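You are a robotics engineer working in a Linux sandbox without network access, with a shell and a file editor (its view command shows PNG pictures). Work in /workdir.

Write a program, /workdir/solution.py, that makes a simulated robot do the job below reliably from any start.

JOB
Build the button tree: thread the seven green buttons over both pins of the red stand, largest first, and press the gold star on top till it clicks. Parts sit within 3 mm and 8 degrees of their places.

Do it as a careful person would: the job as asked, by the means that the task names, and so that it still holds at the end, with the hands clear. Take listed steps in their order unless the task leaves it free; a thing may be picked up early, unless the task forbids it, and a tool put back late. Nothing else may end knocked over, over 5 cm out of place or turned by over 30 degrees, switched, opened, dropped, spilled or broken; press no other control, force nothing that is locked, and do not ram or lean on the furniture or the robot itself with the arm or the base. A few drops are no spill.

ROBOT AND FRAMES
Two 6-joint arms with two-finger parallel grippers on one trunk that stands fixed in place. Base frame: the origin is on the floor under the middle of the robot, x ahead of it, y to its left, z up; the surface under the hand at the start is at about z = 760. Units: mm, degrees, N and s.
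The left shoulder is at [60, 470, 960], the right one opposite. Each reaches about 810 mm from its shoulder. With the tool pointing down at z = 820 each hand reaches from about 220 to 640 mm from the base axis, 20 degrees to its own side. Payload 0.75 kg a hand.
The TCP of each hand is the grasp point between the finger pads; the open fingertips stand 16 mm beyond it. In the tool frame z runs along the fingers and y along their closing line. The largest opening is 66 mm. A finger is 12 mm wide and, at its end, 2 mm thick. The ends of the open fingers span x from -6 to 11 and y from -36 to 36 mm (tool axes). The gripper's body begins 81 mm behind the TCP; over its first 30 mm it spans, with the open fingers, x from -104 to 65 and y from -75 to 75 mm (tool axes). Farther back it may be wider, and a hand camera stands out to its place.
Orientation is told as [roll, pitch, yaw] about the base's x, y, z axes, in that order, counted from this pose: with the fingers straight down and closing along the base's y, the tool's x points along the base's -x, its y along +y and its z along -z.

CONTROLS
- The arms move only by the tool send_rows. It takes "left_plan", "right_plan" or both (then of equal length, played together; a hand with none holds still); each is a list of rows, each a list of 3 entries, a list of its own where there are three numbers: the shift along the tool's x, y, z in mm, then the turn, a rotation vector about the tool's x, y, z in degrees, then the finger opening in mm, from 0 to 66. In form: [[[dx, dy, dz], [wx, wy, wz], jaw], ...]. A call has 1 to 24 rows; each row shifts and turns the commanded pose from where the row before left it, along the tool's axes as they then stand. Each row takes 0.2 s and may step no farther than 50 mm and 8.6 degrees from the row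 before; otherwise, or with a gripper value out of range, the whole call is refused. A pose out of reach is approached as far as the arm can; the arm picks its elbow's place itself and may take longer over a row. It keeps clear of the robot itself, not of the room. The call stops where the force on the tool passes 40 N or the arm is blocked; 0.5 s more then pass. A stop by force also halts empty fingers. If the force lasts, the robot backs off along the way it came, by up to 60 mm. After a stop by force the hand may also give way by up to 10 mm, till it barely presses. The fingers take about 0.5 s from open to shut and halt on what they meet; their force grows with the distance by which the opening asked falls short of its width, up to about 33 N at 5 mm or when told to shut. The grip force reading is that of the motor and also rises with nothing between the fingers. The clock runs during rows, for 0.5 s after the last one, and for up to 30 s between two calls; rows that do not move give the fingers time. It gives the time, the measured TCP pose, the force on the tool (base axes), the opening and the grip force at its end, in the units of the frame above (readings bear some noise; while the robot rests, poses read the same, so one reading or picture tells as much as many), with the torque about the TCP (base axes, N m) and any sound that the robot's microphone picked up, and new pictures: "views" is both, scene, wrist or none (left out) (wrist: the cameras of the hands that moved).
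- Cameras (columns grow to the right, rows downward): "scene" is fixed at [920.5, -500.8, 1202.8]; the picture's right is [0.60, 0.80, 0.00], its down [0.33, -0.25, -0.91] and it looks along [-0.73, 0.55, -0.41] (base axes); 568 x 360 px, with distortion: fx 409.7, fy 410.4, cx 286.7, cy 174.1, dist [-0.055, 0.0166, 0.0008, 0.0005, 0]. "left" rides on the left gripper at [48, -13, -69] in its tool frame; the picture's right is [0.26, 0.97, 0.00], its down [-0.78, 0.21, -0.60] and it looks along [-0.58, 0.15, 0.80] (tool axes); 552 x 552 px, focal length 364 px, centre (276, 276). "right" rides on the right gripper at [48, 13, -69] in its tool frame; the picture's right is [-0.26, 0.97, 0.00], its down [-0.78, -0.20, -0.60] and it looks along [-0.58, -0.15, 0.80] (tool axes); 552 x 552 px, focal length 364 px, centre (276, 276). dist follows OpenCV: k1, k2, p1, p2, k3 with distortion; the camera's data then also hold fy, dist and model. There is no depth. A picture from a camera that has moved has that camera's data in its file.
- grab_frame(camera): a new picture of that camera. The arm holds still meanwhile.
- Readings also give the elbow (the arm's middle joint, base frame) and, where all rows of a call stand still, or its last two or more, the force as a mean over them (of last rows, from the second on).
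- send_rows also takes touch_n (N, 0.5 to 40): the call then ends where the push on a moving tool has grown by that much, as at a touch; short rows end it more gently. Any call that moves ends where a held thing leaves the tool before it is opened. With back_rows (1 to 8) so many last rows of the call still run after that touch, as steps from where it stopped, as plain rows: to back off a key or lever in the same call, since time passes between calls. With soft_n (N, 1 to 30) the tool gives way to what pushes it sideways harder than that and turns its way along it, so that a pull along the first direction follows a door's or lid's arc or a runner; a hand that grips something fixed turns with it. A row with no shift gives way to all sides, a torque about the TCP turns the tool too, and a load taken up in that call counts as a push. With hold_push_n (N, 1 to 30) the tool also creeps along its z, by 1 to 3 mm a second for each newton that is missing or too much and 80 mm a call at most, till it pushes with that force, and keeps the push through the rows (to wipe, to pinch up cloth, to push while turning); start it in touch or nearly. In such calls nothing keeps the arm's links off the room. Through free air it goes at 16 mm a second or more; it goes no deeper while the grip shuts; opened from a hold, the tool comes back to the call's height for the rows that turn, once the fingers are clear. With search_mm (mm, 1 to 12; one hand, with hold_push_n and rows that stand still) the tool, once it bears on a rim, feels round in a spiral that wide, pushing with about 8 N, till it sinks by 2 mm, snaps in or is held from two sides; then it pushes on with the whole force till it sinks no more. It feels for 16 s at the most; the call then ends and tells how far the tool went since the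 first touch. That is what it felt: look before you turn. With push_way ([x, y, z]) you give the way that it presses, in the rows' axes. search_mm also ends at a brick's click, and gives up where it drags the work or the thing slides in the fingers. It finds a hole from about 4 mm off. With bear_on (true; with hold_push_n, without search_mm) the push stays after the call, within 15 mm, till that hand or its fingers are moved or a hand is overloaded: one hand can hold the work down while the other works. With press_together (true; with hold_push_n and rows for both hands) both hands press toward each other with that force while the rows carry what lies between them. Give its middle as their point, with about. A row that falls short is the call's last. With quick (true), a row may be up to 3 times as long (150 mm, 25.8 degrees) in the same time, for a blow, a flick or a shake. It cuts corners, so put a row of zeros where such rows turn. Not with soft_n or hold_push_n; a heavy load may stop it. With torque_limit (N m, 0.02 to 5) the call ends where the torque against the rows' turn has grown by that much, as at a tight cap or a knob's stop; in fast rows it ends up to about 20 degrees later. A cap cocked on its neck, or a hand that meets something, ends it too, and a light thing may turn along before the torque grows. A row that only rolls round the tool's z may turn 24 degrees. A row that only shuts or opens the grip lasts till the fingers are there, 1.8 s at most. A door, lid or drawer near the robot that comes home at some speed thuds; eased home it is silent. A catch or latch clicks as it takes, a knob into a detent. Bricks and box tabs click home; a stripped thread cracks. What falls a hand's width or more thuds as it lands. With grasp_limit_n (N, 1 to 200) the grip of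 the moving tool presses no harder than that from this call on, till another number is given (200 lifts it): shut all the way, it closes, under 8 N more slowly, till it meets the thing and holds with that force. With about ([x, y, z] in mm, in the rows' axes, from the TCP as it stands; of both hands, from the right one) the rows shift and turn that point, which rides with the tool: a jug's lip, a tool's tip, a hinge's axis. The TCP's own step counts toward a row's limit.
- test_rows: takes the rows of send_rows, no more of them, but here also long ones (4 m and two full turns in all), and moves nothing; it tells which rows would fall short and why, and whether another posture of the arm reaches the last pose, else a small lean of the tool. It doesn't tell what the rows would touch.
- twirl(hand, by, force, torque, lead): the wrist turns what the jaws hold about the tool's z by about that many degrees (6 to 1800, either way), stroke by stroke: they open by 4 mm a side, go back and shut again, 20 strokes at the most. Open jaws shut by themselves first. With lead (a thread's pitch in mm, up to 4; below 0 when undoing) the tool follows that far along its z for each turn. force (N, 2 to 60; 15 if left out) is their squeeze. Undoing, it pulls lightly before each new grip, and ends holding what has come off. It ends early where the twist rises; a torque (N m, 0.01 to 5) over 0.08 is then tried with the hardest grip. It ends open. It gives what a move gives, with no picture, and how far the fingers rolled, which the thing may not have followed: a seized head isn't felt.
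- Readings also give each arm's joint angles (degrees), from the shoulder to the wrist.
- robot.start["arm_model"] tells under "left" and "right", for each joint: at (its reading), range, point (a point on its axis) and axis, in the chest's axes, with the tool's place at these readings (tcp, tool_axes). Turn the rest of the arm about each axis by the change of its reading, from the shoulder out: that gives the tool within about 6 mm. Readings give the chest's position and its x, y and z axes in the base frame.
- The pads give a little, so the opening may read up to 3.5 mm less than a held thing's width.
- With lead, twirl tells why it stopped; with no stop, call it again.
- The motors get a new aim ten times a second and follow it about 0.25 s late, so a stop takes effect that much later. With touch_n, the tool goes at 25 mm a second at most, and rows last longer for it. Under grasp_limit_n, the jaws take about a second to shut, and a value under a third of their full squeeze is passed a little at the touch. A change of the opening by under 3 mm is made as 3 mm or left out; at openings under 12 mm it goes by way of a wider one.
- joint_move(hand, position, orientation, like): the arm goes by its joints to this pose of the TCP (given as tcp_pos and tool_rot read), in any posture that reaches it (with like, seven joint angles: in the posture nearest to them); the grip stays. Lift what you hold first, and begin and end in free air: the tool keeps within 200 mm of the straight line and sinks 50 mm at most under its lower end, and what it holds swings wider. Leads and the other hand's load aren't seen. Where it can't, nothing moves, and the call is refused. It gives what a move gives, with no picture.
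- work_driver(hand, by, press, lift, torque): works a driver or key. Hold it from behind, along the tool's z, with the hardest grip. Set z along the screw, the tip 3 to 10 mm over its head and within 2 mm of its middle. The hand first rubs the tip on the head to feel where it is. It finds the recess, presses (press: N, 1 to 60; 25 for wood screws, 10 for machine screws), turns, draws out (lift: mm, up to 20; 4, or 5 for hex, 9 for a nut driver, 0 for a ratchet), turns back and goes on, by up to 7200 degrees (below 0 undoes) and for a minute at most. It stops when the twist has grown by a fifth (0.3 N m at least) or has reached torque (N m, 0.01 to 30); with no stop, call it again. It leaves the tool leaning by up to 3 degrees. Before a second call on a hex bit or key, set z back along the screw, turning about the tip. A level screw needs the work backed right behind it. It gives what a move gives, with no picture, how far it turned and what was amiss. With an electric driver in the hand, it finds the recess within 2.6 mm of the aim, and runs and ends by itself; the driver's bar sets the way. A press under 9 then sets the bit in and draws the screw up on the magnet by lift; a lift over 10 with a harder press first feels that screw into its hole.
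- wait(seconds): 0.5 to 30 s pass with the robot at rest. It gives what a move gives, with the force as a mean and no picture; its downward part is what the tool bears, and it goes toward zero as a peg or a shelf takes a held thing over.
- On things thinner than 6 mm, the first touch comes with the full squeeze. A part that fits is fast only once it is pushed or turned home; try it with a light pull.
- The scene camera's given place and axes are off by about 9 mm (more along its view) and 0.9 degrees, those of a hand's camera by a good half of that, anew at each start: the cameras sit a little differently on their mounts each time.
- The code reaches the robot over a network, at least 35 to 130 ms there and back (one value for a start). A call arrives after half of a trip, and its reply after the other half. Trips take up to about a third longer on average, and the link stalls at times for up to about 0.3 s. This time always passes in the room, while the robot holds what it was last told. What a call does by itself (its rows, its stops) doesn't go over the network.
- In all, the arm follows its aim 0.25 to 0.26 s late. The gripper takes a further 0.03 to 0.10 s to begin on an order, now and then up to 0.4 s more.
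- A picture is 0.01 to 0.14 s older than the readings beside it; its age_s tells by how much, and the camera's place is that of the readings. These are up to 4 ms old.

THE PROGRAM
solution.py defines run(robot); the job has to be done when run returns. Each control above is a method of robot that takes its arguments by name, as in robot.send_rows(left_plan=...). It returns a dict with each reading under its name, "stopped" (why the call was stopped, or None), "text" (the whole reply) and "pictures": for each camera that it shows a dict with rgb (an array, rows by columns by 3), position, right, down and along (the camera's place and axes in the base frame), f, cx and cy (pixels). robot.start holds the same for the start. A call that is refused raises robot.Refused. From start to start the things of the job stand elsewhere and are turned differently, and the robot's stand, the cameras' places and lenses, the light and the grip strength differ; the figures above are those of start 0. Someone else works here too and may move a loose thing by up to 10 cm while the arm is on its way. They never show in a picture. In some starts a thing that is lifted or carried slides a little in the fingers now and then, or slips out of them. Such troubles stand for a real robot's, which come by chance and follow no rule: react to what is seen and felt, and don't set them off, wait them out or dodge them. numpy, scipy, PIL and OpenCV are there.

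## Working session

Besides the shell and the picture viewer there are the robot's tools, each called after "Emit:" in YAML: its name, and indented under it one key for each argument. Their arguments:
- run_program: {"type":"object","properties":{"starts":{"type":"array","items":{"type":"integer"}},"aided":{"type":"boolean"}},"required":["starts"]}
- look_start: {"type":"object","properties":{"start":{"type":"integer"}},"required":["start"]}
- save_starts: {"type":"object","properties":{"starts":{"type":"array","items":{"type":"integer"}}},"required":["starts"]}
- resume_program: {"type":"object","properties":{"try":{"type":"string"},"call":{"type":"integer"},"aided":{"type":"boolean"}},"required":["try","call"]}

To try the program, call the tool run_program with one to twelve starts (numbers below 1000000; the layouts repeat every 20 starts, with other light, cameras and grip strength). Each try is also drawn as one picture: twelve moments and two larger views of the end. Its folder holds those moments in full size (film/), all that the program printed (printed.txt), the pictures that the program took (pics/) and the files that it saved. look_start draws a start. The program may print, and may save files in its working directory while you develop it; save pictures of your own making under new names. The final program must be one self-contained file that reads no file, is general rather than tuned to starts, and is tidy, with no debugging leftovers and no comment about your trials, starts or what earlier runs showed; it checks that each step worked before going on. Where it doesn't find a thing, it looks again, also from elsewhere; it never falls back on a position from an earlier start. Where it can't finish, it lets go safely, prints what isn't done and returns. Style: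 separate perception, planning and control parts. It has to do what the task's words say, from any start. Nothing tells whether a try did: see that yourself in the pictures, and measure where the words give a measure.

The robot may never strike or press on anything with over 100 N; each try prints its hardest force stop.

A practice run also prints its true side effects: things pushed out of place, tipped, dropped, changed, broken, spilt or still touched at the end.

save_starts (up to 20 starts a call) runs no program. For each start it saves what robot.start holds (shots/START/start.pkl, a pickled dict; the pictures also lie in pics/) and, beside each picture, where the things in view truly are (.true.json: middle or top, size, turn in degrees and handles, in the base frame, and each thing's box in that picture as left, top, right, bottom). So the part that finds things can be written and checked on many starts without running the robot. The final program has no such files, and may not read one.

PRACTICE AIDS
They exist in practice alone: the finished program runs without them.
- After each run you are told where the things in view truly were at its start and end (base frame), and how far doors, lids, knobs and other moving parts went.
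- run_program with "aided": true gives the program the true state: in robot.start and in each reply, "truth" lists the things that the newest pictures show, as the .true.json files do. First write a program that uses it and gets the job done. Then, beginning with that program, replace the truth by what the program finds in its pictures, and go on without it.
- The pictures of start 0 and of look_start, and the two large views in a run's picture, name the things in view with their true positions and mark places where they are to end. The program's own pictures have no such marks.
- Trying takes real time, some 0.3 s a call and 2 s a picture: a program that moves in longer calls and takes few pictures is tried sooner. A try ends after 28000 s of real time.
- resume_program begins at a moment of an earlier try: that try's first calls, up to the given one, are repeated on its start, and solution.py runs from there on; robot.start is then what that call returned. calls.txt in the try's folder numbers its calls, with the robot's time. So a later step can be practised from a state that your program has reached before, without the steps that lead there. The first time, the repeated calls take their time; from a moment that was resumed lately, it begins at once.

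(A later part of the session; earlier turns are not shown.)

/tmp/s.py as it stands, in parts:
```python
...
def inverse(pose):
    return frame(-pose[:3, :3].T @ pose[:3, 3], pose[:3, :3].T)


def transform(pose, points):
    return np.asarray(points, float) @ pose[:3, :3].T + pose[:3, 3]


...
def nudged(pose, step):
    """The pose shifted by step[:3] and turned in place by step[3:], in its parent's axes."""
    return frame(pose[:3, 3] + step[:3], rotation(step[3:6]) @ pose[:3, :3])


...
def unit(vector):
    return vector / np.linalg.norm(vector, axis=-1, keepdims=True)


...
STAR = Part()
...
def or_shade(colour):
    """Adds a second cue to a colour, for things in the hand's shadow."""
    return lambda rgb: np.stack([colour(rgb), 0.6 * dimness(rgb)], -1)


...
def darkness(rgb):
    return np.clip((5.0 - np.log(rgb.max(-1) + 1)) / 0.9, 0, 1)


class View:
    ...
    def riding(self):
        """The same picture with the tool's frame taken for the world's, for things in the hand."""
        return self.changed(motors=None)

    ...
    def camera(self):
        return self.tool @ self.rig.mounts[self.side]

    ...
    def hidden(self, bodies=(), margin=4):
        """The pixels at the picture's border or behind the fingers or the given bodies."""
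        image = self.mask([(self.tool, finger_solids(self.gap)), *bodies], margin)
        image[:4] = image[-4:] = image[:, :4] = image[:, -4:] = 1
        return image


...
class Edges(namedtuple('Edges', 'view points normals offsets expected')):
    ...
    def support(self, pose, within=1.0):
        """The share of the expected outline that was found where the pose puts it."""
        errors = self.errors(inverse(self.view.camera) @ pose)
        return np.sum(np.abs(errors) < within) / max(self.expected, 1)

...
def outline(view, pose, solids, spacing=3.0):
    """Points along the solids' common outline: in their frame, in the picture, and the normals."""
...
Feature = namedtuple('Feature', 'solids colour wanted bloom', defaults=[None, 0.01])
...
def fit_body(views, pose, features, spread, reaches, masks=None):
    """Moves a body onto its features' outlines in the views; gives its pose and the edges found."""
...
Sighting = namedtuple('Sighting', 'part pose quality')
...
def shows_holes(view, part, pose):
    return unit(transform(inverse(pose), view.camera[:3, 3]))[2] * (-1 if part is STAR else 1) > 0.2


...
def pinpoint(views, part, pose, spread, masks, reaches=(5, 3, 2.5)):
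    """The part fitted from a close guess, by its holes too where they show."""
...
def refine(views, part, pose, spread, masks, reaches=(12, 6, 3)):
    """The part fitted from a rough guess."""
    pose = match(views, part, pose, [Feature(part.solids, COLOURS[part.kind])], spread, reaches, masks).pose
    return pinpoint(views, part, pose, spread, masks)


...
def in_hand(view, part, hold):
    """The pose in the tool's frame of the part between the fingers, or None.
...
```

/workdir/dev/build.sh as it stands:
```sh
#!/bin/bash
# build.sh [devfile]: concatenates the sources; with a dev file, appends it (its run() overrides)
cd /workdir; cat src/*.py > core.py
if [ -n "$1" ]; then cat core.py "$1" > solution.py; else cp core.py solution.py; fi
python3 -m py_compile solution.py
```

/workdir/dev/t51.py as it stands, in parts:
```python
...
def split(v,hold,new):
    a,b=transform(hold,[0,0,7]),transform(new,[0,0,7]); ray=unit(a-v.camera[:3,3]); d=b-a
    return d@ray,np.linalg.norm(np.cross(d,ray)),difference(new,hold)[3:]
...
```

```bash
cd /workdir; cat src/60_job.py; cat dev/t51.py dev/t52.py dev/t53.py; cat dev/ed.py
```

```text
# ------------------------------------------------------------------- the job

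Held = namedtuple('Held', 'arm part hold width')


class Impasse(Exception):
    """The job can't be finished."""


class Job:
    """Takes the parts to the tree one by one, checking each step and starting over after a setback."""

    SURVEY = ((260, 350), (410, 350), (400, 120), (260, 110))    # x, and y toward the arm's own side
    VARIATIONS = ((0, 0, 0), (30, -70, 25), (-30, 90, -20), (60, -20, -35), (0, -110, 0))    # its shifts and turn
    STAND_VIEWS = (((260, 0, 15), (230, -35, 25), (230, 35, 25)),
                   ((170, 25, 25), (170, -25, 25), (160, 0, 30)))    # distance, turn and lean
    CLOSE_VIEWS = (((150, -25, 5), (140, 20, 12), (160, 60, 5), (160, -65, 5), (180, 0, 25), (190, 100, 0)),
                   ((220, 50, 5), (220, -50, 5), (240, 10, 20), (240, -100, 0)))
    SEAT_VIEWS = ((150, 0, 20), (150, -30, 30), (150, 30, 30))
    ASIDE = ((0, 0), (0, 0), (1.6, 0), (-1.6, 0), (0, 1.3), (0, -1.3), (3, 0), (-3, 0),
             (1.6, 1.5), (-1.6, -1.5), (1.6, -1.5), (-1.6, 1.5))    # of each dip, along and across the camera's view
    CAUGHT = {'button': 6.0, 'star': 4.4}    # a part this far below the long pin's top has both pins in it
    ATTEMPTS, PRESSES = 12, 4

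    def __init__(self, robot):
        self.rig = Rig(robot.start)
        self.planner = Planner(self.rig)
        self.arms = {side: Arm(robot, self.rig, side) for side in SIDES}
        self.held = None
        self.failed_grips = []

    @property
    def main(self):
        return self.arms[self.planner.main]

    @property
    def tree(self):
        return self.rig.stand, tree_solids(len(self.planner.stacked))

    def holds_part(self, arm):
        return self.held is not None and self.held.arm is arm

    # Getting about

    def go(self, arm, goal, part=None, look=False):
        """Takes an arm to a pose by a clear route; gives the view from there if asked to."""
        if self.rig.stand is None:
            arm.line(goal, step=45, look=look)
        else:
            load = transform(self.held.hold, np.vstack(self.held.part.solids)[::5]) if self.holds_part(arm) else None
            arm.travel(self.planner.route(arm.side, arm.pose, goal, max(arm.gap, arm.jaw), part, load), look=look)
        return arm.view() if look else None

    def park(self, arm):
        home = frame([290, 430 * SIDES[arm.side], 1010], TOOL_DOWN)
        if np.linalg.norm(difference(home, arm.pose)) > 40:
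            self.go(arm, home)

    def park_both(self):
        for arm in self.arms.values():
            arm.jaw = FULL_GAP
            self.park(arm)

    def use(self, side):
        """Gives an arm, with the other one out of its way."""
        for arm in self.arms.values():
            if arm.side != side:
                self.park(arm)
        return self.arms[side]

    # Looking

    def survey(self, ahead, aside, turn):
        views = []
        for side, way in SIDES.items():
            arm = self.use(side)
            if not self.holds_part(arm):
                arm.jaw = FULL_GAP
            for x, y in self.SURVEY:
                goal = frame([x + ahead, way * (y + aside), 1020], tool_axes(-way * (14 + turn), 0))
                if arm.chain.ease(goal) > 0:
                    views.append(self.go(arm, goal, look=True))
        return views

    def look_at(self, arm, target, viewpoints, count=None):
        """Views of a target from those of the viewpoints that the arm gets to, or from the first so many."""
        arm.jaw = FULL_GAP
        goals = [self.planner.vantage(arm.side, target, *viewpoint) for viewpoint in viewpoints]
        return [self.go(arm, goal, look=True) for goal in [goal for goal in goals if goal is not None][:count]]

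    def calibrate(self):
        """Finds the stand and the parts, looking again from other places if the first views don't tell."""
        for variation in self.VARIATIONS:
            try:
                self.rig.forget()
                self.study_stand(self.survey(*variation))
                return
            except Setback as setback:
                print(f'Looking again: {setback}.')
                trace('SETBACK', setback)
                self.withdraw()
        raise Impasse('the stand and its pins were not found')

    def study_stand(self, views):
        """Learns both arms' errors from the survey and from ever closer views of the stand."""
        rig = self.rig
        rig.fit_fingers(views)
        if not rig.fit_disc(views):
            raise Setback('the stand does not show')
        self.planner.loose = survey_parts(views, PARTS, self.tree)
        self.planner.choose_main()
        close = []
        for side in sorted(SIDES, key=lambda side: side == self.planner.main):
            close += self.look_at(self.use(side), transform(rig.stand, 96 * UP), self.STAND_VIEWS[0])
        rig.fit_disc(views + close)
        close += self.look_at(self.main, transform(rig.stand, 96 * UP), self.STAND_VIEWS[1])
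        for lean, back, up in ((65, 45, 15), (85, 35, 0)):
            goal = frame(rig.stand[:3, 3] + [-back, 0, LONG_PIN + up], tool_axes(0, lean))
            close.append(self.go(self.main, goal, look=True))
        rig.fit_disc(views + close)
        supports = rig.fit_pins(views + close, close)
        trace('calibrated', np.median(supports), supports[-1], rig.stand[:3, 3], heading_of(rig.stand[:3, 0]))
        if np.median(supports) < 0.6:
            raise Setback('the pins do not show clearly')
        self.planner.loose = survey_parts(views, PARTS, self.tree)
        if supports[-1] < 0.4:
            self.find_stand()

    def find_stand(self):
        """Looks for the stand from above, for when its pins aren't where they were."""
        for variation in self.VARIATIONS:
            stand = sight_stand(self.survey(*variation), self.rig.stand, len(self.planner.stacked))
            trace('find_stand', None if stand is None else difference(stand, self.rig.stand))
            if stand is not None:
                self.rig.stand = stand
                self.planner.choose_main()
                return
        raise Impasse('the stand is no longer to be seen')

    def search(self, part):
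        """Looks over the whole work surface, from new places each time, till the part shows."""
        for variation in self.VARIATIONS:
            loose = [other for other in PARTS if other not in self.planner.stacked]
            found = survey_parts(self.survey(*variation), loose, self.tree)
            self.planner.loose.update(found)
            trace('search', part.width, [p.width for p in found])
            if part in found:
                return
        raise Impasse(f'{part.name} is nowhere to be seen')

    def inspect(self, part):
        """Measures a loose part from close by, with the arm that is to take it; gives the plan for it."""
        if part not in self.planner.loose:
            self.search(part)
        looked = []
        while True:
            plan, middle = self.planner.plan(part, self.failed_grips), transform(self.planner.loose[part], part.middle)
            side = plan.side if plan else side_of(middle)
            if side in looked:
                if plan is None:
                    raise Setback(f'{part.name} lies where neither hand can take it')
                return plan
            for viewpoints in self.CLOSE_VIEWS:
                pose = locate(self.look_at(self.use(side), middle, viewpoints, count=2), part, middle, self.tree)
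                if pose is not None:
                    break
            else:
                del self.planner.loose[part]
                raise Setback(f'{part.name} is no longer where it was seen')
            self.planner.loose[part] = pose
            looked.append(side)

    def on_tree(self, part, view=None):
        """Whether the part sits on its seat, by the view at hand or by new ones."""
        seat = self.planner.seat(part)
        if view and seated(view, part, seat):
            return True
        return any(seated(view, part, seat) for viewpoint in self.SEAT_VIEWS
                   for view in self.look_at(self.use(self.planner.main), seat[:3, 3], [viewpoint]))

    # Handling

    def pick(self, part, plan):
        arm, pose = self.use(plan.side), self.planner.loose[part]
        arm.jaw = float(opening_for(plan.width))
        view = self.go(arm, lifted(pose @ inverse(plan.hold), HOVER), part, look=True)
        seen = refine([view], part, pose, [1.5, 1.5, 1.5, 0.5, 0.5, 0.5], [view.hidden([self.tree])], (8, 4, 3))
        trace('pick', part.width, plan.side, 'relay' if plan.spot is not None else 'direct', seen.quality, seen.pose is None or difference(seen.pose, pose))
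        if seen.quality < 0.6 or np.linalg.norm(difference(seen.pose, pose) / [1, 1, 1, 3, 3, 3]) > 5:
            raise Setback(f'{part.name} has moved')
        goal = shifted(pose, difference(seen.pose, pose)[:3]) @ inverse(plan.hold)
        arm.settle(lifted(goal, 15), within=2.0)
        arm.settle(goal, within=1.5)
        trace('  reach', difference(arm.pose, goal))
        arm.grip(0)
        trace('  grip', arm.gap)
        if not -4.2 < arm.gap - plan.width < 2.2:
            self.failed_grips.append(goal[:3, 1])
            arm.grip(opening_for(plan.width))
            arm.line(lifted(goal, HOVER))
            raise Setback(f'the fingers missed {part.name}')
        hold = inverse(arm.pose) @ seen.pose
        hold[1, 3] = plan.hold[1, 3]    # the fingers centre what they close on
        self.held = Held(arm, part, hold, plan.width)
        del self.planner.loose[part]
        arm.line(lifted(arm.pose, HOVER), step=12, look=True)
        self.measure_hold()

    def measure_hold(self):
        """Measures the held part in the newest picture."""
        arm, part, hold, width = self.held
        if arm.gap < width - 6:
            raise Setback(f'{part.name} slipped out of the fingers')
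        hold = in_hand(arm.view(), part, hold)
        if hold is None:
            raise Setback(f'{part.name} sits askew in the fingers')
        trace('  hold', difference(hold, self.held.hold))
        self.held = self.held._replace(hold=hold)

    def check_hold(self):
        """Gives the hold, measured anew if the newest picture shows that the part has slid."""
        if not unmoved(self.held.arm.view(), self.held.part, self.held.hold):
            self.measure_hold()
        return self.held.hold

    def set_down(self, spot, checked=True):
        arm, part, hold, _ = self.held
        self.go(arm, lifted(laid_down(part, spot, hold), HOVER), part, look=checked)
        goal = laid_down(part, spot, self.check_hold() if checked else hold)
        arm.settle(lifted(goal, 12), within=3.0)
        arm.line(goal, step=6)
        arm.settle(goal, within=2.0, tries=1)
        self.release()
        self.planner.loose[part] = spot
        arm.line(lifted(goal, HOVER))

    def release(self):
        held, self.held = self.held, None
        held.arm.grip(opening_for(held.width))

    def is_on_pins(self):
        """Whether the held part is in line with the pins and well below their top."""
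        arm, part, hold, _ = self.held
        place = transform(inverse(self.rig.stand) @ arm.pose @ hold, part.underside * UP)
        return np.linalg.norm(place[:2]) < 7 and LONG_PIN - place[2] > self.CAUGHT[part.kind]

    def take_bearings(self):
        """Brings the hold and the stand's pose up to date from the newest picture; tells whether the pins showed."""
        hold, (arm, part, _, _) = self.check_hold(), self.held
        stand = sight_pins(arm.view(), self.rig.stand, PARTS.index(part), (arm.pose @ hold, part.solids))
        trace('  pins', None if stand is None else difference(stand, self.rig.stand))
        if stand is not None:
            self.rig.stand = stand
        return stand is not None

    def check_reach(self):
        arm, part, hold, _ = self.held
        if arm is not self.main or self.planner.threading(part, hold[None])[0][0] < -5:
            raise Setback(f'{part.name} cannot be threaded as it is held')

    def hover(self):
        """Carries the held part over the pins; tells whether they show there."""
        arm, part, hold, _ = self.held
        self.check_reach()
        self.go(self.use(arm.side), self.planner.over_pins(part, hold, 25), part, look=True)
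        return self.take_bearings()

    def catch_pins(self):
        """Lines the held part up over the pins and dips it, a little aside after each miss, till they enter."""
        if not self.hover():
            self.find_stand()
            self.hover()
        for aside in self.ASIDE:
            self.check_reach()
            arm, part, hold, _ = self.held
            along = rotation(heading_of((self.rig.stand - arm.view().camera)[:3, 3]) * UP)
            goal = shifted(self.planner.over_pins(part, hold, 6), along[:, :2] @ aside)
            underside = transform(hold, part.underside * UP)
            arm.line(lifted(goal, 7))
            arm.settle(goal, within=1.2 if part is STAR else 2.0, tries=4)
            arm.trim(underside, transform(goal, underside))
            trace('  trimmed', difference(arm.pose @ hold, goal @ hold)[:3])
            arm.dip(underside, self.rig.stand[2, 3] + LONG_PIN - 12)
            trace('  dip', self.ASIDE.index(aside), difference(arm.pose @ hold, self.planner.over_pins(part, hold, 0) @ hold), arm.force)
            if self.is_on_pins():
                return
            arm.line(lifted(goal, 19), look=True)
            self.take_bearings()
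        raise Setback(f'{self.held.part.name} did not go onto the pins')

    def thread(self):
        """Threads the held part, lets go of it on its seat and draws back."""
        self.catch_pins()
        arm, part, hold, _ = self.held
        if part is not STAR:
            seat, underside = self.planner.seat(part), transform(hold, part.underside * UP)
            level = seat[2, 3] + part.underside + 1
            arm.line(self.planner.over_pins(part, hold, level - self.rig.stand[2, 3] - LONG_PIN), step=8, learn=False)
            if abs(transform(arm.pose, underside)[2] - level) < 8:
                arm.dip(underside, level)
            trace('  down', difference(arm.pose @ hold, seat)[:3], arm.force)
        self.release()
        arm.line(arm.pose @ frame(-55 * UP), look=True)

    def recover(self):
        """Empties the hand safely: on the pins the part is let go, elsewhere it is laid on the board."""
        if self.held:
            arm, part, hold, width = self.held
            arm.grip(0)
            if arm.gap < width - 6 or self.is_on_pins():
                self.release()
                arm.line(arm.pose @ frame(-40 * UP))
                return
            arm.line(lifted(arm.pose, 15))
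            spot = self.planner.resting_place(arm.side, part, hold, width)
            if spot is None:
                raise Setback(f'there is no place to lay {part.name} down')
            self.set_down(spot, checked=False)

    def place(self, part):
        """Gets a part onto the tree, by way of the board where one hold doesn't serve for it all."""
        self.failed_grips = []
        for attempt in range(self.ATTEMPTS):
            try:
                self.recover()
                if attempt % 4 == 3:
                    self.planner.loose.pop(part, None)    # takes stock of all that lies about
                if attempt and part not in self.planner.loose and self.on_tree(part):
                    break
                plan = self.inspect(part)
                self.pick(part, plan)
                if plan.spot is not None:
                    self.set_down(plan.spot)
                    continue
                self.thread()
                if self.on_tree(part, self.main.view()):
                    break
            except Setback as setback:
                print(f'Trying again: {setback}.')
                trace('SETBACK', setback)
        else:
            raise Impasse(f'{part.name} could not be threaded')
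        self.planner.stacked.append(part)

    def press_star(self):
        """Presses on the star's shoulders, a fingertip on each, till it clicks."""
        arm, corner = self.main, np.array([FINGER_TIP_X[1], 0, FINGER_TIP_Z])
        goal = self.planner.pressing(corner)
        arm.jaw = 22.0
        self.go(arm, lifted(goal, 25))
        arm.settle(lifted(goal, 6), within=1.2)
        try:
            arm.line(lifted(goal, -1), step=3, learn=False)
            arm.press(range(6, 35, 4))
        finally:
            arm.line(lifted(goal, HOVER), learn=False)

    def top_off(self):
        """Puts the star on and presses it till it has clicked and is seen in its place."""
        for _ in range(self.PRESSES):
            if STAR not in self.planner.stacked:
                self.main.clicks = 0
                self.place(STAR)
            try:
                self.press_star()
            except Setback as setback:
                print(f'Checking the star: {setback}.')
            if not self.on_tree(STAR):
                self.planner.stacked.remove(STAR)
            elif self.main.clicks:
                return
        raise Impasse('the star did not click home')

    def build(self):
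        self.calibrate()
        for part in BUTTONS:
            self.place(part)
        self.top_off()

    def withdraw(self):
        """Lays down whatever is held and takes both hands clear."""
        for _ in range(3):
            try:
                self.recover()
                self.park_both()
                return
            except Setback as setback:
                print(f'While withdrawing: {setback}.')


def run(robot):
    job = Job(robot)
    try:
        job.build()
        print('Done: the seven buttons are threaded and the star has clicked home.')
    except (Impasse, Setback) as trouble:
        missing = [part.name for part in PARTS if part not in job.planner.stacked]
        print(f'Not done: {trouble}. Not on the tree: {", ".join(missing) or "nothing"}.')
    finally:
        job.withdraw()
from u import *
import os
F='/workdir/dev/stars.pkl'
if not os.path.exists(F):
    out=[]
    for run in sorted(r[:-8] for r in glob.glob('/workdir/runs/*/set.pkl')):
        for d in dataset(run,'in_hand'):
            if d['a'][1] is STAR:
                v=d['a'][0].riding(); v.rgb=v.rgb.astype(np.float16); out.append((run[-14:].split('/')[-1].replace('start',''),d['n'],v,d['a'][2],d['r'],d['a'][0].tool))
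    pickle.dump(out,open(F,'wb'))
S=pickle.load(open(F,'rb'))
for s in S: s[2].rgb=s[2].rgb.astype(np.float32)
def split(v,hold,new):
    a,b=transform(hold,[0,0,7]),transform(new,[0,0,7]); ray=unit(a-v.camera[:3,3]); d=b-a
    return d@ray,np.linalg.norm(np.cross(d,ray)),difference(new,hold)[3:]
if __name__=='__main__':
    print(len(S))
    for run,n,v,hold,r,tool in S:
        seen=pinpoint([v],STAR,hold,[.5,.5,.5,4,1,2],[v.hidden()],(8,5,3,2.5)); new=in_hand(v,STAR,hold)
        if new is None: print(run,n,'None'); continue
        al,ac,t=split(v,hold,new)
        if abs(al)>1.6 or ac>1.6 or seen.quality<.7: print(run,n,'first q %.2f'%seen.quality,'along %.1f across %.1f'%(al,ac),t.round(0),'y %.1f'%transform(new,[0,0,7])[1],'holes',shows_holes(v,STAR,hold))
from t51 import *
orig=core.or_shade
V={'A':orig,'B':lambda c:c,'C':lambda c:(lambda rgb:np.stack([c(rgb),np.maximum(c(rgb),darkness(rgb))],-1)),
   'D':lambda c:(lambda rgb:np.stack([c(rgb),0.6*dimness(rgb)+c(rgb)*0.6*np.maximum(0,-4.0-dimness(rgb))],-1))}
R={}
for name,f in V.items():
    core.or_shade=f; R[name]=[]
    for run,n,v,hold,r,tool in S:
        seen=pinpoint([v],STAR,hold,[.5,.5,.5,4,1,2],[v.hidden()],(8,5,3,2.5)); new=in_hand(v,STAR,hold)
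        R[name].append((seen.quality,*(split(v,hold,new)[:2] if new is not None else (np.nan,np.nan))))
    a=np.array(R[name]); print(name,'q<.7:',(a[:,0]<.7).sum(),'median q %.2f'%np.median(a[:,0]),'none',np.isnan(a[:,1]).sum(),'|along|>2:',(abs(a[:,1])>2).sum())
for k,s in enumerate(S):
    if any(not abs(R[x][k][1])<2 for x in V): print(s[0],s[1],*['%s %.2f %4.1f %.1f |'%(x,*R[x][k]) for x in V])
from t51 import *
ims=[]
h0=[s[3] for s in S if s[0]=='018_12' and s[1]==227][0]
for run,n,v,hold,r,tool in S:
    if run=='018_12' and n in (227,229):
        c=v.project(h0,[0,0,5.]); ims.append(crop(v,c,70,320,[(h0,STAR.solids)]))
        ims.append(crop(v.changed(rgb=np.dstack([255*goldness(v.rgb)]*3).astype(np.float32)),c,70,320))
        for st in (h0,hold):
          for sp in ([.5,.5,.5,4,1,2],[2,.3,2,8,4,4]):
            seen=pinpoint([v],STAR,st,sp,[v.hidden()],(8,5,3,2.5)); print(n,round(seen.quality,2),split(v,h0,seen.pose))
sheet(ims,4,'/workdir/dev/m.png')
def sub(f,a,b):
    s=open(f).read(); assert s.count(a)>=1,(f,a); open(f,'w').write(s.replace(a,b))
def cut(f,a,b,new):
    s=open(f).read(); i=s.index(a); j=s.index(b,i) if b else len(s); open(f,'w').write(s[:i]+new+s[j:])
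BASE,MOD,VIS,PAR,PLA,CON,JOB=['/workdir/src/'+n for n in ('10_base.py','20_models.py','30_vision.py','35_parts.py','40_planning.py','50_control.py','60_job.py')]
```

```bash
cd /workdir; dev/build.sh >/dev/null 2>&1; printf '\n\ndef trace(*a): pass\n' >> core.py; cd dev; cat u.py | head -60; timeout 500 python3 t51.py 2>&1 | cut -c1-200 | head -40
```

```text
import sys,pickle,time,glob; sys.path[:0]=['/workdir','/workdir/dev']
from core import *; import rec,core
np.set_printoptions(precision=2,suppress=True,linewidth=170)
def load(run):
    start=pickle.load(open(run+'/rec.pkl','rb'))[2]; rig=Rig(start); out=[]
    for k,side,motors,gap,rgb,f,c in pickle.load(open(run+'/views.pkl','rb')):
        v=View.__new__(View); v.rig,v.side,v.motors,v.gap,v.rgb,v.focal,v.centre=rig,side,motors,gap,rgb.astype(np.float32),f,c; v.riding=False; out.append((k,v))
    vals,rig.first_guess,T=pickle.load(open(run+'/rig.pkl','rb')); rig._adopt(vals)
    S=np.array([t['centre'] for t in T if 'stand' in t['name']][0]); off=(rig.stand[:3,3]-S)*[1,1,0]
    return rig,out,T,off
def crop(v,c,half,size=300,bodies=(),pts=()):
    c=np.round(c); im=cv2.getRectSubPix(np.ascontiguousarray(v.rgb),(2*half,2*half),(float(c[0])+.5,float(c[1])+.5)); k=size/2/half
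    im=cv2.resize(np.clip(im,0,255).astype(np.uint8),(size,size),interpolation=cv2.INTER_CUBIC)
    P=[outline(v,pose,solids)[1] for pose,solids in bodies]+list(pts)
    for px in P:
        for p in px: cv2.circle(im,tuple(np.round((p-c-.5+half)*k-.5).astype(int)),1,(255,0,255),-1)
    return im
def sheet(ims,cols,name='dev/m.png'):
    ims=list(ims)
    while len(ims)%cols: ims.append(ims[0]*0)
    cv2.imwrite(name,np.vstack([np.hstack(ims[i:i+cols]) for i in range(0,len(ims),cols)])[...,::-1])
def cases(run,name):
    start,values,first,out=pickle.load(open(run+'/cases.pkl','rb')); rig=Rig(start); rig.first_guess=first; rig._adopt(values)
    for d in out:
        if d['name']==name:
            d['view']=View(rig,d['side'],d['motors'],d['gap'],d['pic']); d['part']=[p for p in PARTS if p.width==d.get('width',PARTS[d.get('stacked',0)].width)][0]; yield d
def dataset(run,*names):
    start,values,first,out=pickle.load(open(run+'/set.pkl','rb')); rig=Rig(start); rig.first_guess=first; rig._adopt(values)
    def unpack(x):
        if isinstance(x,dict) and 'view' in x: return View(rig,x['side'],x['motors'],x['gap'],x['pic'])
        if isinstance(x,dict) and 'part' in x: return [p for p in PARTS if p.width==x['part']][0]
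        return [unpack(y) for y in x] if isinstance(x,list) else x
    for d in out:
        if d['name'] in names: yield dict(d,a=unpack(d['a']),rig=rig,run=run)
def true(d,part):
    for t in d['truth'] or []:
        if (t['name']==part if isinstance(part,str) else t['name']=='star topper' if part is STAR else t['name']=='jumbo button' and t['size'][0]==part.width): return t
def zoom(v,part,pose,label,S=320,gamma=.6):
    c=v.project(pose,part.middle); h=v.focal*(part.reach+5)/transform(inverse(v.camera)@pose,part.middle)[2]
    M=np.array([[S/2/h,0,S/2-S/2/h*c[0]],[0,S/2/h,S/2-S/2/h*c[1]]])
    im=cv2.warpAffine(np.uint8(255*(v.rgb.clip(0,255)/255)**gamma),M,(S,S),flags=cv2.INTER_CUBIC)
    for f in [silhouette(part),*holes(part)]:
        for p in outline(v,pose,f.solids)[1]: cv2.circle(im,tuple(np.int32(M@np.r_[p,1])),1,(255,0,255),-1)
    cv2.putText(im,label,(4,16),0,.5,(255,255,0),2); return im
RUNS=sorted(r[:-8] for r in glob.glob('/workdir/runs/*/set.pkl'))
78
012_0 193 first q 0.60 along 1.2 across 1.1 [-2.  4. -0.] y -0.2 holes False
012_0 197 first q 0.69 along -2.6 across 0.5 [0. 1. 0.] y 0.1 holes True
012_2 217 first q 0.99 along -0.2 across 2.5 [-7.  1.  1.] y 0.0 holes True
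012_3 210 first q 0.43 along 1.8 across 0.4 [-2.  3. -1.] y 0.3 holes False
012_5 234 first q 0.90 along -2.5 across 1.9 [-8.  1.  1.] y 0.1 holes True
012_6 173 first q 0.87 along -1.2 across 1.7 [-5.  0. -1.] y -0.3 holes True
013_6 181 first q 0.42 along -6.5 across 1.6 [-29.   5.  -5.] y -0.3 holes True
014_14 175 first q 0.68 along -0.7 across 0.2 [-5.  1. -1.] y -0.1 holes True
014_14 195 first q 0.14 along 0.8 across 0.6 [-0. 13. -2.] y -0.1 holes True
014_17 205 first q 0.61 along -3.1 across 1.2 [-24.  -1.  -2.] y 0.1 holes True
014_17 207 first q 0.46 along -5.3 across 1.2 [-0.  5. -1.] y 0.1 holes True
016_30407 194 first q 0.53 along 3.6 across 0.9 [ 2. -1.  1.] y 0.6 holes False
016_30407 198 first q 0.58 along -0.2 across 0.3 [ 1. -1.  0.] y 0.7 holes False
016_30407 203 first q 0.57 along 0.4 across 0.2 [-0.  0. -0.] y 0.7 holes False
016_4513 210 first q 0.69 along 1.5 across 1.6 [-8. -5. -1.] y -0.2 holes True
016_4513 212 first q 0.63 along 0.1 across 0.4 [-3.  4. -1.] y -0.3 holes False
016_56609 184 first q 0.92 along -2.6 across 1.0 [6. 1. 3.] y -0.0 holes False
016_56609 204 first q 0.55 along 1.7 across 0.6 [-4. -1. -3.] y -0.7 holes True
017_9 381 first q 0.06 along -7.6 across 7.8 [-1. 24.  3.] y -0.0 holes True
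018_12 227 first q 0.70 along 3.9 across 1.9 [0. 0. 1.] y 1.3 holes False
018_12 301 first q 0.16 along -3.8 across 5.5 [ 1.  0. -0.] y 0.7 holes False
018_12 325 first q 0.29 along -0.1 across 0.1 [-1.  9. -1.] y -0.2 holes True
```

```bash
cd /workdir/dev; cat > t54.py <<'E'
from t51 import *
C=lambda c:(lambda rgb:np.stack([c(rgb),np.maximum(c(rgb),darkness(rgb))],-1))
A=core.or_shade; W=core.whole_outline
def W2(part): return Feature(part.solids,core.or_shade(goldness),lambda p:p[:,2]>0.3,bloom=.7)
def W3(part): return Feature(part.solids,core.or_shade(goldness),lambda p:(p[:,2]>0.6),bloom=.7)
V={'A':(A,W),'C':(C,W),'C2':(C,W2),'C3':(C,W3)}
R={}
for name,(f,w) in V.items():
    core.or_shade=f; core.whole_outline=w; R[name]=[]
    for run,n,v,hold,r,tool in S:
        seen=pinpoint([v],STAR,hold,[.5,.5,.5,4,1,2],[v.hidden()],(8,5,3,2.5)); new=in_hand(v,STAR,hold)
        R[name].append((seen.quality,*(split(v,hold,new)[:2] if new is not None else (np.nan,np.nan))))
    a=np.array(R[name]); print(name,'q<.7:',(a[:,0]<.7).sum(),'median q %.2f'%np.median(a[:,0]),'none',np.isnan(a[:,1]).sum(),'|along|>2:',(abs(a[:,1])>2).sum())
for k,s in enumerate(S):
    if not shows_holes(s[2],STAR,s[3]): print(s[0],s[1],'%.2f'%unit(transform(inverse(s[3]), s[2].camera[:3, 3]))[2],*['%s %.2f %4.1f %.1f |'%(x,*R[x][k]) for x in V])
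E
timeout 550 python3 t54.py 2>&1 | cut -c1-200 | head -50
```

```text
A q<.7: 18 median q 0.86 none 0 |along|>2: 10
C q<.7: 14 median q 0.85 none 0 |along|>2: 10
C2 q<.7: 27 median q 0.82 none 2 |along|>2: 6
C3 q<.7: 27 median q 0.82 none 2 |along|>2: 6
012_0 193 -0.19 A 0.60  1.2 1.1 | C 0.71  0.2 0.3 | C2 0.64 -0.6 0.8 | C3 0.65 -0.6 0.8 |
012_2 200 0.10 A 0.85  0.3 0.1 | C 0.85  0.2 0.1 | C2 0.82 -0.3 0.1 | C3 0.82 -0.3 0.1 |
012_2 202 0.22 A 0.78 -0.0 0.0 | C 0.78 -0.0 0.0 | C2 0.74 -0.0 0.0 | C3 0.74 -0.0 0.0 |
012_3 192 -0.06 A 0.80  0.7 1.0 | C 0.80  1.0 1.1 | C2 0.86 -0.2 0.8 | C3 0.86 -0.2 0.8 |
012_3 193 -0.01 A 0.79  0.1 0.2 | C 0.74  0.5 0.3 | C2 0.82 -0.0 0.2 | C3 0.82 -0.0 0.2 |
012_3 208 -0.08 A 0.75  0.0 0.8 | C 0.84  0.2 0.8 | C2 0.88 -0.1 0.7 | C3 0.88 -0.1 0.7 |
012_3 210 -0.11 A 0.43  1.8 0.4 | C 0.41 -0.3 0.4 | C2 0.76  0.2 0.5 | C3 0.76  0.2 0.5 |
014_12 186 -0.10 A 0.71  0.6 0.9 | C 0.71  0.6 0.9 | C2 0.58  1.6 0.5 | C3 0.58  1.6 0.5 |
014_12 188 -0.09 A 0.73  0.8 0.4 | C 0.73  0.8 0.4 | C2 0.58 -0.4 1.4 | C3 0.58 -0.4 1.4 |
016_2302 184 0.11 A 0.87 -0.3 0.7 | C 0.86 -0.2 0.7 | C2 0.86 -0.5 0.6 | C3 0.86 -0.5 0.6 |
016_2302 185 0.15 A 0.86 -0.2 0.3 | C 0.86 -0.2 0.3 | C2 0.84 -0.1 0.2 | C3 0.84 -0.1 0.2 |
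016_30407 194 -0.20 A 0.53  3.6 0.9 | C 0.81  0.1 0.2 | C2 0.87 -0.0 0.2 | C3 0.87 -0.0 0.2 |
016_30407 198 -0.19 A 0.58 -0.2 0.3 | C 0.58 -3.4 1.1 | C2 0.76 -0.3 0.3 | C3 0.76 -0.3 0.3 |
016_30407 203 -0.17 A 0.57  0.4 0.2 | C 0.65 -2.8 0.8 | C2 0.77 -0.3 0.2 | C3 0.79 -0.3 0.2 |
016_4513 212 -0.15 A 0.63  0.1 0.4 | C 0.65  0.0 0.4 | C2 0.70 -1.2 0.1 | C3 0.70 -1.2 0.1 |
016_56609 184 0.06 A 0.92 -2.6 1.0 | C 0.93 -2.6 1.0 | C2 0.89 -0.9 0.5 | C3 0.89 -0.9 0.5 |
016_56609 187 0.09 A 0.95 -0.5 0.1 | C 0.94 -0.6 0.1 | C2 0.94 -0.2 0.1 | C3 0.94 -0.2 0.1 |
016_56609 202 -0.20 A 0.83 -1.5 0.8 | C 0.83 -1.5 0.8 | C2 0.79 -0.5 1.1 | C3 0.79 -0.5 1.1 |
018_12 227 -0.10 A 0.70  3.9 1.9 | C 0.70  3.7 2.1 | C2 0.56  4.3 1.8 | C3 0.56  4.3 1.8 |
018_12 229 -0.12 A 0.84  0.7 0.2 | C 0.84  0.7 0.2 | C2 0.62  0.5 0.3 | C3 0.62  0.5 0.3 |
018_12 240 -0.13 A 0.84  0.3 0.1 | C 0.85  0.3 0.2 | C2 0.65  0.6 0.7 | C3 0.63 -0.5 0.6 |
018_12 248 -0.13 A 0.88  0.2 0.1 | C 0.88  0.2 0.1 | C2 0.63  0.8 0.1 | C3 0.63  0.8 0.1 |
018_12 253 -0.12 A 0.88  0.1 0.1 | C 0.88  0.1 0.2 | C2 0.63 -0.6 0.4 | C3 0.63 -1.7 1.5 |
018_12 257 -0.11 A 0.87  0.2 0.0 | C 0.85  0.1 0.1 | C2 0.62 -0.1 0.2 | C3 0.63 -0.1 0.2 |
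018_12 263 -0.10 A 0.89  0.2 0.1 | C 0.89  0.2 0.1 | C2 0.64  1.1 0.6 | C3 0.64  1.1 0.6 |
018_12 268 -0.10 A 0.91  0.1 0.2 | C 0.89  0.1 0.2 | C2 0.67  1.1 0.6 | C3 0.67  1.1 0.9 |
018_12 275 -0.09 A 0.89  0.0 0.1 | C 0.88  0.0 0.2 | C2 0.65  1.2 0.7 | C3 0.65  1.2 0.7 |
018_12 280 -0.08 A 0.89  0.1 0.0 | C 0.91  0.1 0.1 | C2 0.65  0.3 0.4 | C3 0.65  0.3 0.4 |
018_12 284 -0.08 A 0.88  0.0 0.1 | C 0.85  0.1 0.1 | C2 0.65  0.1 0.2 | C3 0.65  0.1 0.2 |
018_12 289 -0.07 A 0.84  0.0 0.1 | C 0.85 -0.0 0.2 | C2 0.64  0.5 0.6 | C3 0.64  0.8 0.8 |
018_12 296 -0.06 A 0.86  0.0 0.1 | C 0.86  0.0 0.1 | C2 0.65  1.4 1.1 | C3 0.65  1.7 1.2 |
018_12 301 -0.04 A 0.16 -3.8 5.5 | C 0.16 -3.8 5.5 | C2 0.18  nan nan | C3 0.18  nan nan |
018_12 307 0.01 A 0.91 -0.3 0.1 | C 0.91 -0.3 0.1 | C2 0.53  nan nan | C3 0.53  nan nan |
```

```bash
cd /workdir/dev; cat > t55.py <<'E'
from t51 import *
C=lambda c:(lambda rgb:np.stack([c(rgb),np.maximum(c(rgb),darkness(rgb))],-1))
A=core.or_shade; W=core.whole_outline
def W2(part): return Feature(part.solids,core.or_shade(goldness),lambda p:p[:,2]>0.3,bloom=.7)
def mk(share):
    def match(views, part, pose, features, spread, reaches, masks):
        pose, found = fit_body(views, pose, features, spread, reaches, masks)
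        matched = sum(edges.support(pose, 1.2) * edges.expected for edges in found)
        least = share * max(len(outline(view, pose, part.solids)[0]) for view in views)
        return Sighting(part, pose, matched / max(sum(edges.expected for edges in found), least, 1))
    return match
def in_hand2(view, part, hold):
    view = view.riding()
    masks, spin = [view.hidden()], 4.0 if part is STAR else 1.0
    seen = pinpoint([view], part, hold, [0.5, 0.5, 0.5, spin, 1, 2], masks, (8, 5, 3, 2.5))
    if seen.quality > 0.7 and np.linalg.norm((seen.pose - hold)[:3, 3]) < 1.8 and abs(seen.pose[:3, 2] @ hold[:3, 2]) > 0.996:
        return seen.pose
    doubt=0 if shows_holes(view,part,hold) else .05
    best = max(seen, Sighting(part, None, 0.55), key=lambda seen: seen.quality)
    for (x, z), turn in itertools.product(((0, 0), (6, 0), (-6, 0), (0, 6)), (0, -20, 20)):
        start = nudged(hold, np.array([x, 0, z, 0, turn, 0]))
        seen = refine([view], part, start, [4, 0.3, 4, 4, 15, 4], masks, (16, 8, 4))
        seen=seen._replace(quality=seen.quality-doubt*abs(split(view,hold,seen.pose)[0]))
        if seen.quality > best.quality - 0.03 and abs(seen.pose[1, 3] - hold[1, 3]) < 1.5:
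            best = seen
            if best.quality > 0.8:
                break
    return best.pose
V={'C':(C,W,.4),'C2':(C,W2,.4),'C2b':(C,W2,.3)}
R={}
S=[s for s in S if not shows_holes(s[2],STAR,s[3])]
for name,(f,w,sh) in V.items():
    core.or_shade=f; core.whole_outline=w; core.match=mk(sh); R[name]=[]
    for run,n,v,hold,r,tool in S:
        seen=pinpoint([v],STAR,hold,[.5,.5,.5,4,1,2],[v.hidden()],(8,5,3,2.5)); new=in_hand2(v,STAR,hold)
        R[name].append((seen.quality,*(split(v,hold,new)[:2] if new is not None else (np.nan,np.nan))))
    a=np.array(R[name]); print(name,'q<.7:',(a[:,0]<.7).sum(),'median q %.2f'%np.median(a[:,0]),'none',np.isnan(a[:,1]).sum(),'|along|>2:',(abs(a[:,1])>2).sum())
for k,s in enumerate(S):
    print(s[0],s[1],'%.2f'%unit(transform(inverse(s[3]), s[2].camera[:3, 3]))[2],*['%s %.2f %4.1f %.1f |'%(x,*R[x][k]) for x in V])
E
timeout 550 python3 t55.py 2>&1 | cut -c1-200 | head -50; python3 t53.py | head
```

```text
C q<.7: 6 median q 0.85 none 0 |along|>2: 3
C2 q<.7: 19 median q 0.65 none 2 |along|>2: 1
C2b q<.7: 1 median q 0.84 none 0 |along|>2: 0
012_0 193 -0.19 C 0.71  0.2 0.3 | C2 0.64 -0.6 0.8 | C2b 0.77  0.1 0.2 |
012_2 200 0.10 C 0.85  0.2 0.1 | C2 0.82 -0.3 0.1 | C2b 0.82 -0.3 0.1 |
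012_2 202 0.22 C 0.78 -0.0 0.0 | C2 0.74 -0.0 0.0 | C2b 0.74 -0.0 0.0 |
012_3 192 -0.06 C 0.80 -0.6 1.1 | C2 0.86 -0.2 0.8 | C2b 0.86 -0.2 0.8 |
012_3 193 -0.01 C 0.74  0.5 0.3 | C2 0.82 -0.0 0.2 | C2b 0.82 -0.0 0.2 |
012_3 208 -0.08 C 0.84  0.2 0.8 | C2 0.88 -0.1 0.7 | C2b 0.96 -0.1 0.7 |
012_3 210 -0.11 C 0.41 -0.3 0.4 | C2 0.76  0.2 0.5 | C2b 0.85  0.2 0.5 |
014_12 186 -0.10 C 0.71  0.6 0.9 | C2 0.58 -0.1 0.4 | C2b 0.78 -0.1 0.4 |
014_12 188 -0.09 C 0.73  0.8 0.4 | C2 0.58 -0.4 1.4 | C2b 0.77  0.2 0.5 |
016_2302 184 0.11 C 0.86 -0.2 0.7 | C2 0.86 -0.5 0.6 | C2b 0.86 -0.5 0.6 |
016_2302 185 0.15 C 0.86 -0.2 0.3 | C2 0.84 -0.1 0.2 | C2b 0.84 -0.1 0.2 |
016_30407 194 -0.20 C 0.81  0.1 0.2 | C2 0.87 -0.0 0.2 | C2b 0.87 -0.0 0.2 |
016_30407 198 -0.19 C 0.58 -3.4 1.1 | C2 0.76 -0.3 0.3 | C2b 0.76 -0.3 0.3 |
016_30407 203 -0.17 C 0.65 -0.8 0.4 | C2 0.77 -0.3 0.2 | C2b 0.77 -0.3 0.2 |
016_4513 212 -0.15 C 0.65  0.0 0.4 | C2 0.70  0.1 0.2 | C2b 0.74  0.1 0.2 |
016_56609 184 0.06 C 0.93 -2.2 0.9 | C2 0.89 -0.9 0.5 | C2b 0.89 -0.9 0.5 |
016_56609 187 0.09 C 0.94 -0.6 0.1 | C2 0.94 -0.2 0.1 | C2b 0.94 -0.2 0.1 |
016_56609 202 -0.20 C 0.83 -1.5 0.8 | C2 0.79 -0.5 1.1 | C2b 0.83 -0.5 1.1 |
018_12 227 -0.10 C 0.70 -0.5 0.4 | C2 0.56  3.5 1.8 | C2b 0.74 -0.1 0.6 |
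018_12 229 -0.12 C 0.84  0.7 0.2 | C2 0.62  0.5 0.3 | C2b 0.83  0.1 0.4 |
018_12 240 -0.13 C 0.85  0.3 0.2 | C2 0.65  0.6 0.7 | C2b 0.86  0.1 0.2 |
018_12 248 -0.13 C 0.88  0.2 0.1 | C2 0.63  0.8 0.1 | C2b 0.84  0.0 0.1 |
018_12 253 -0.12 C 0.88  0.1 0.2 | C2 0.63 -0.0 0.1 | C2b 0.84 -0.0 0.1 |
018_12 257 -0.11 C 0.85  0.1 0.1 | C2 0.62 -0.1 0.2 | C2b 0.83 -0.1 0.2 |
018_12 263 -0.10 C 0.89  0.2 0.1 | C2 0.64  1.1 0.6 | C2b 0.85 -0.0 0.1 |
018_12 268 -0.10 C 0.89  0.1 0.2 | C2 0.67  0.0 0.0 | C2b 0.89  0.0 0.0 |
018_12 275 -0.09 C 0.88  0.0 0.2 | C2 0.65  1.2 0.7 | C2b 0.86 -0.0 0.0 |
018_12 280 -0.08 C 0.91  0.1 0.1 | C2 0.65  0.3 0.4 | C2b 0.86  0.0 0.1 |
018_12 284 -0.08 C 0.85  0.1 0.1 | C2 0.65  0.1 0.2 | C2b 0.86  0.0 0.1 |
018_12 289 -0.07 C 0.85 -0.0 0.2 | C2 0.64  0.5 0.6 | C2b 0.86  0.0 0.1 |
018_12 296 -0.06 C 0.86  0.0 0.1 | C2 0.65  0.1 0.6 | C2b 0.86  0.0 0.1 |
018_12 301 -0.04 C 0.16 -3.5 5.5 | C2 0.18  nan nan | C2b 0.23  0.3 4.4 |
018_12 307 0.01 C 0.91 -0.3 0.1 | C2 0.53  nan nan | C2b 0.70 -0.0 0.2 |
227 0.7 (np.float64(-0.5041756687876532), np.float64(0.3651769932915448), array([ 2.11, -0.59,  1.85]))
227 0.7 (np.float64(-1.8260926957478694), np.float64(0.3978233748014427), array([2.66, 0.5 , 1.72]))
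227 0.7 (np.float64(-0.5041756687876532), np.float64(0.3651769932915448), array([ 2.11, -0.59,  1.85]))
227 0.7 (np.float64(-1.8260926957478694), np.float64(0.3978233748014427), array([2.66, 0.5 , 1.72]))
229 0.59 (np.float64(0.34746287400100634), np.float64(0.7542314831702277), array([1.42, 0.85, 0.68]))
229 0.8 (np.float64(2.8012098984703773), np.float64(2.1392642273899893), array([ 1.7 ,  3.53, -0.67]))
229 0.84 (np.float64(4.593179650648766), np.float64(1.8610344140679413), array([-0.66,  0.54, -0.32]))
229 0.88 (np.float64(5.4799941477141845), np.float64(1.7873774136860134), array([-0.94, -0.53, -0.03]))
```

View /workdir/dev/m.png

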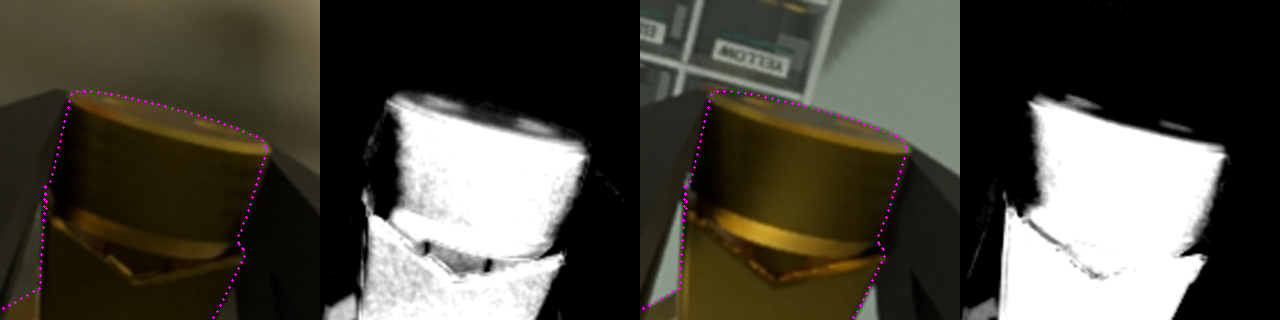

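```bash
cd /workdir/dev; cp -r ../src src_018; head -c 1500 t31.py; echo; echo ------; head -c 1200 t32.py; echo; echo -----; head -c 1200 t33.py; echo; echo ----; head -c 1200 t34.py; echo ----; head -c 1200 t47.py
```

```text
# hole finder variants on all button views with a known pose
from u import *
core.trace=lambda *a:None
def finder(views,pose,mode):
    pitch=.25; N=60
    grid=pitch*np.stack(np.meshgrid(np.arange(-N,N+1),np.arange(-N,N+1),indexing='ij'),-1)
    face=np.dstack([grid,np.full(grid.shape[:2],BUTTON_THICKNESS/2-HOLE_DEPTH*(mode>0))])
    R=np.linalg.norm(grid[N-16:N+17,N-16:N+17],axis=-1)
    hole=np.float32(R<HOLE_RADIUS); sur=np.float32(abs(R-HOLE_RADIUS-1.2)<.5); K=hole/hole.sum()-sur/sur.sum()
    marks=0
    for v in views:
        c=v.colours(v.project(pose,face))
        if mode==0: usual=np.median(c[12:-12,12:-12],axis=(0,1))
        else: usual=cv2.medianBlur(np.uint8(c),(0,33,41,33)[mode]).astype(np.float32)
        un=np.float32(np.minimum(np.linalg.norm(c-usual,axis=-1)/(np.linalg.norm(usual,axis=-1)+1),(.35,.35,.35,.6)[mode]))
        marks=marks+cv2.filter2D(un,-1,K)
    angles=np.arange(-90,90,2.0)
    spokes=PIN_OFFSET/pitch*np.c_[-np.sin(np.radians(angles)),np.cos(np.radians(angles))]
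    middles=np.array(list(itertools.product(np.arange(-10,10.1),repeat=2)))
    a,b=(cv2.remap(marks,*np.float32(N+middles[:,None]+w*spokes).T[::-1],cv2.INTER_LINEAR) for w in (-1,1))
    s=(np.minimum(a,b)+a+b)/3/len(views); k,m=np.unravel_index(np.argmax(s),s.shape)
    rival=s[abs((angles-angles[k]+90)%180-90)>20].max()
    return spun(pose@frame([*pitch*middles[m],0]),angles[k]),s.max(),rival
rows=[];ims=[]
for run in RUNS:
    for d in dataset(run,'locate','refine','in_hand'):
------
# locate with the right and the neighbouring sizes: quality and bloom
from u import *
core.trace=lambda *a:None
last=[]
rf=core.robust_fit
def spy(*a,**k):
    r=rf(*a,**k); last[:]=r[6:]; return r
core.robust_fit=spy
rows=[]
for run in RUNS[int(sys.argv[1])::2]:
    for d in dataset(run,'locate'):
        views,part,near,tree=d['a']; pose=d['r']; t=true(d,part)
        if pose is None or part is STAR: continue
        if not t or np.linalg.norm(pose[:3,3]-t['centre'])>25: print('wrong',run[-11:],d['n'],part.width,pose[:3,3],slope_of(pose)); 
        masks=[v.hidden([tree]) for v in views]; k=PARTS.index(part); row=[]
        for j in (k,k-1,k+1):
            if 0<=j<7:
                s=refine(views,PARTS[j],pose,[10,10,6,15,15,15],masks,(18,10,5,3)); row+=[s.quality,last[0] if last else 0,0 if s.pose is None else s.pose[2,3]-pose[2,3]]
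            else: row+=[0,9,0]
        rows.append(row)
        if row[0]<.85 or abs(row[1])>1.5 or (row[3]>.6 and abs(row[4])<3) or (row[6]>.6 and abs(row[7])<3): print(run[-11:],d['n'],part.width,len(views),np.array(row))
rows=np.array(rows); print(len(rows)); print(np.percentile(rows,[0,5,50,95,100],axis=0))

-----
# in_hand on all cases: changes from the recorded results, and errors against the truth
from u import *
core.trace=lambda *a:None
ims=[]; rows=[]
for run in RUNS[int(sys.argv[1])::2]:
    for d in dataset(run,'in_hand'):
        v,part,hold=d['a']; t=true(d,part); old=d['r']
        if not t: continue
        t0=time.process_time(); new=in_hand(v,part,hold); dt=time.process_time()-t0
        def err(h):
            if h is None: return np.full(3,99.)
            W=v.tool@h; return np.array([(heading_of(W[:3,1])-t['yaw']+90)%180-90 if t['tilt']<15 else 0,slope_of(W)-t['tilt'],transform(W,[0,0,25*(part is STAR)])[2]-t['centre'][2]])
        rows.append(np.r_[part is STAR,err(old),err(new),dt])
        if new is None or abs(err(new)[:2]).max()>4.5 or dt>.35:
            print(run[-11:],d['n'],part.width,t['tilt'],err(old),err(new),round(dt,2),None if new is None else difference(new,hold)); ims.append(zoom(v.riding(),part,hold if new is None else new,'%s %d'%(run[-7:],d['n']),213))
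rows=np.array(rows)
for s in (0,1):
    r=rows[rows[:,0]==s]; print(s,len(r),np.percentile(abs(r[:,1:]),[50,90],axis=0))
sheet(ims[:18],6,'dev/m%s.png'%sys.argv[1])

----
from u import *
core.trace=lambda *a:None
def sp(view,stand,stacked,load,play,zs,ys):
    bottom=TRUNK_HEIGHT+BUTTON_THICKNESS*stacked
    bare=Feature(pin_solids(bottom),goldness,lambda p:p[:,2]>bottom+2,bloom=1.0)
    for reaches,pl in (((8,4,3),play),((20,10,5,3),1.5)):
        pose,(e,)=fit_body([view],stand,[bare],[pl,pl,zs,.01,.01,ys],reaches,[view.hidden([load])])
        if e.expected>10 and e.support(pose)>.5: return pose
V={'old':(.45,1,.5,0),'anch':(.45,1,.5,1),'a2':(1,.3,1.5,1),'a3':(1,.05,1.5,1),'a4':(.45,.3,1.5,1),'a5':(1,.3,.7,1),'a6':(2,.3,3,1),'a7':(1,.6,1.5,1)}
out={k:[] for k in V}
for run in RUNS:
    D=list(dataset(run,'sight_pins')); 
    if not D: continue
    base=D[0]['rig'].stand; S={k:base.copy() for k in V}
    for d in D:
        v,_,stacked,load=d['a']; part=PARTS[stacked]; t=true(d,part); ts=true(d,'tree stand')
        for k,(play,zs,ys,anch) in V.items():
            prior=S[k].copy()
            if anch: prior[2,3]=base[2,3]
            r=sp(v,prior,stacked,load,play,zs,ys)
            if r is not None: S[k]=r
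            if t and ts:
                c=transform(load[0],[0,0,25*(part is STAR)]); e=(c-S[k][:3,3]-[0,0,73])-(np.array(t['centre'])-ts['----
from u import *
Q={}
for run in RUNS:
    if '014_start18' in run: continue
    for d in dataset(run,'seated'):
        view,part,seat=d['a']; t=true(d,part); there=t is not None and abs(t['centre'][2]-(931 if part is STAR else 840+10*PARTS.index(part)))<9
        tests=[(part,seat,there)]
        k=PARTS.index(part)
        if there and k<6: tests.append((PARTS[k+1],shifted(seat,10*UP),False))
        for p,s,th in tests:
            log=[]; core.trace=lambda *a: log.append(a); seated(view,p,s); off=log[0][2][:3]; ray=unit((s-view.camera)[:3,3])
            Q.setdefault((p.width,th),[]).append((log[0][1],np.linalg.norm(np.cross(off,ray)),off[2],np.linalg.norm(off[:2])))
for k in sorted(Q):
    q=np.array(Q[k]); g=q[q[:,0]>.5]
    print(k,len(q),'over .5:',len(g),*(('across',np.percentile(g[:,1],[0,10,90,100]).round(1),'z',g[:,2].min().round(1),g[:,2].max().round(1),'best',g[:,0].max().round(2),'passing now',np.sum((g[:,0]>.55)&(g[:,3]<4)&(abs(g[:,2]-1)<5))) if len(g) else ()))
```

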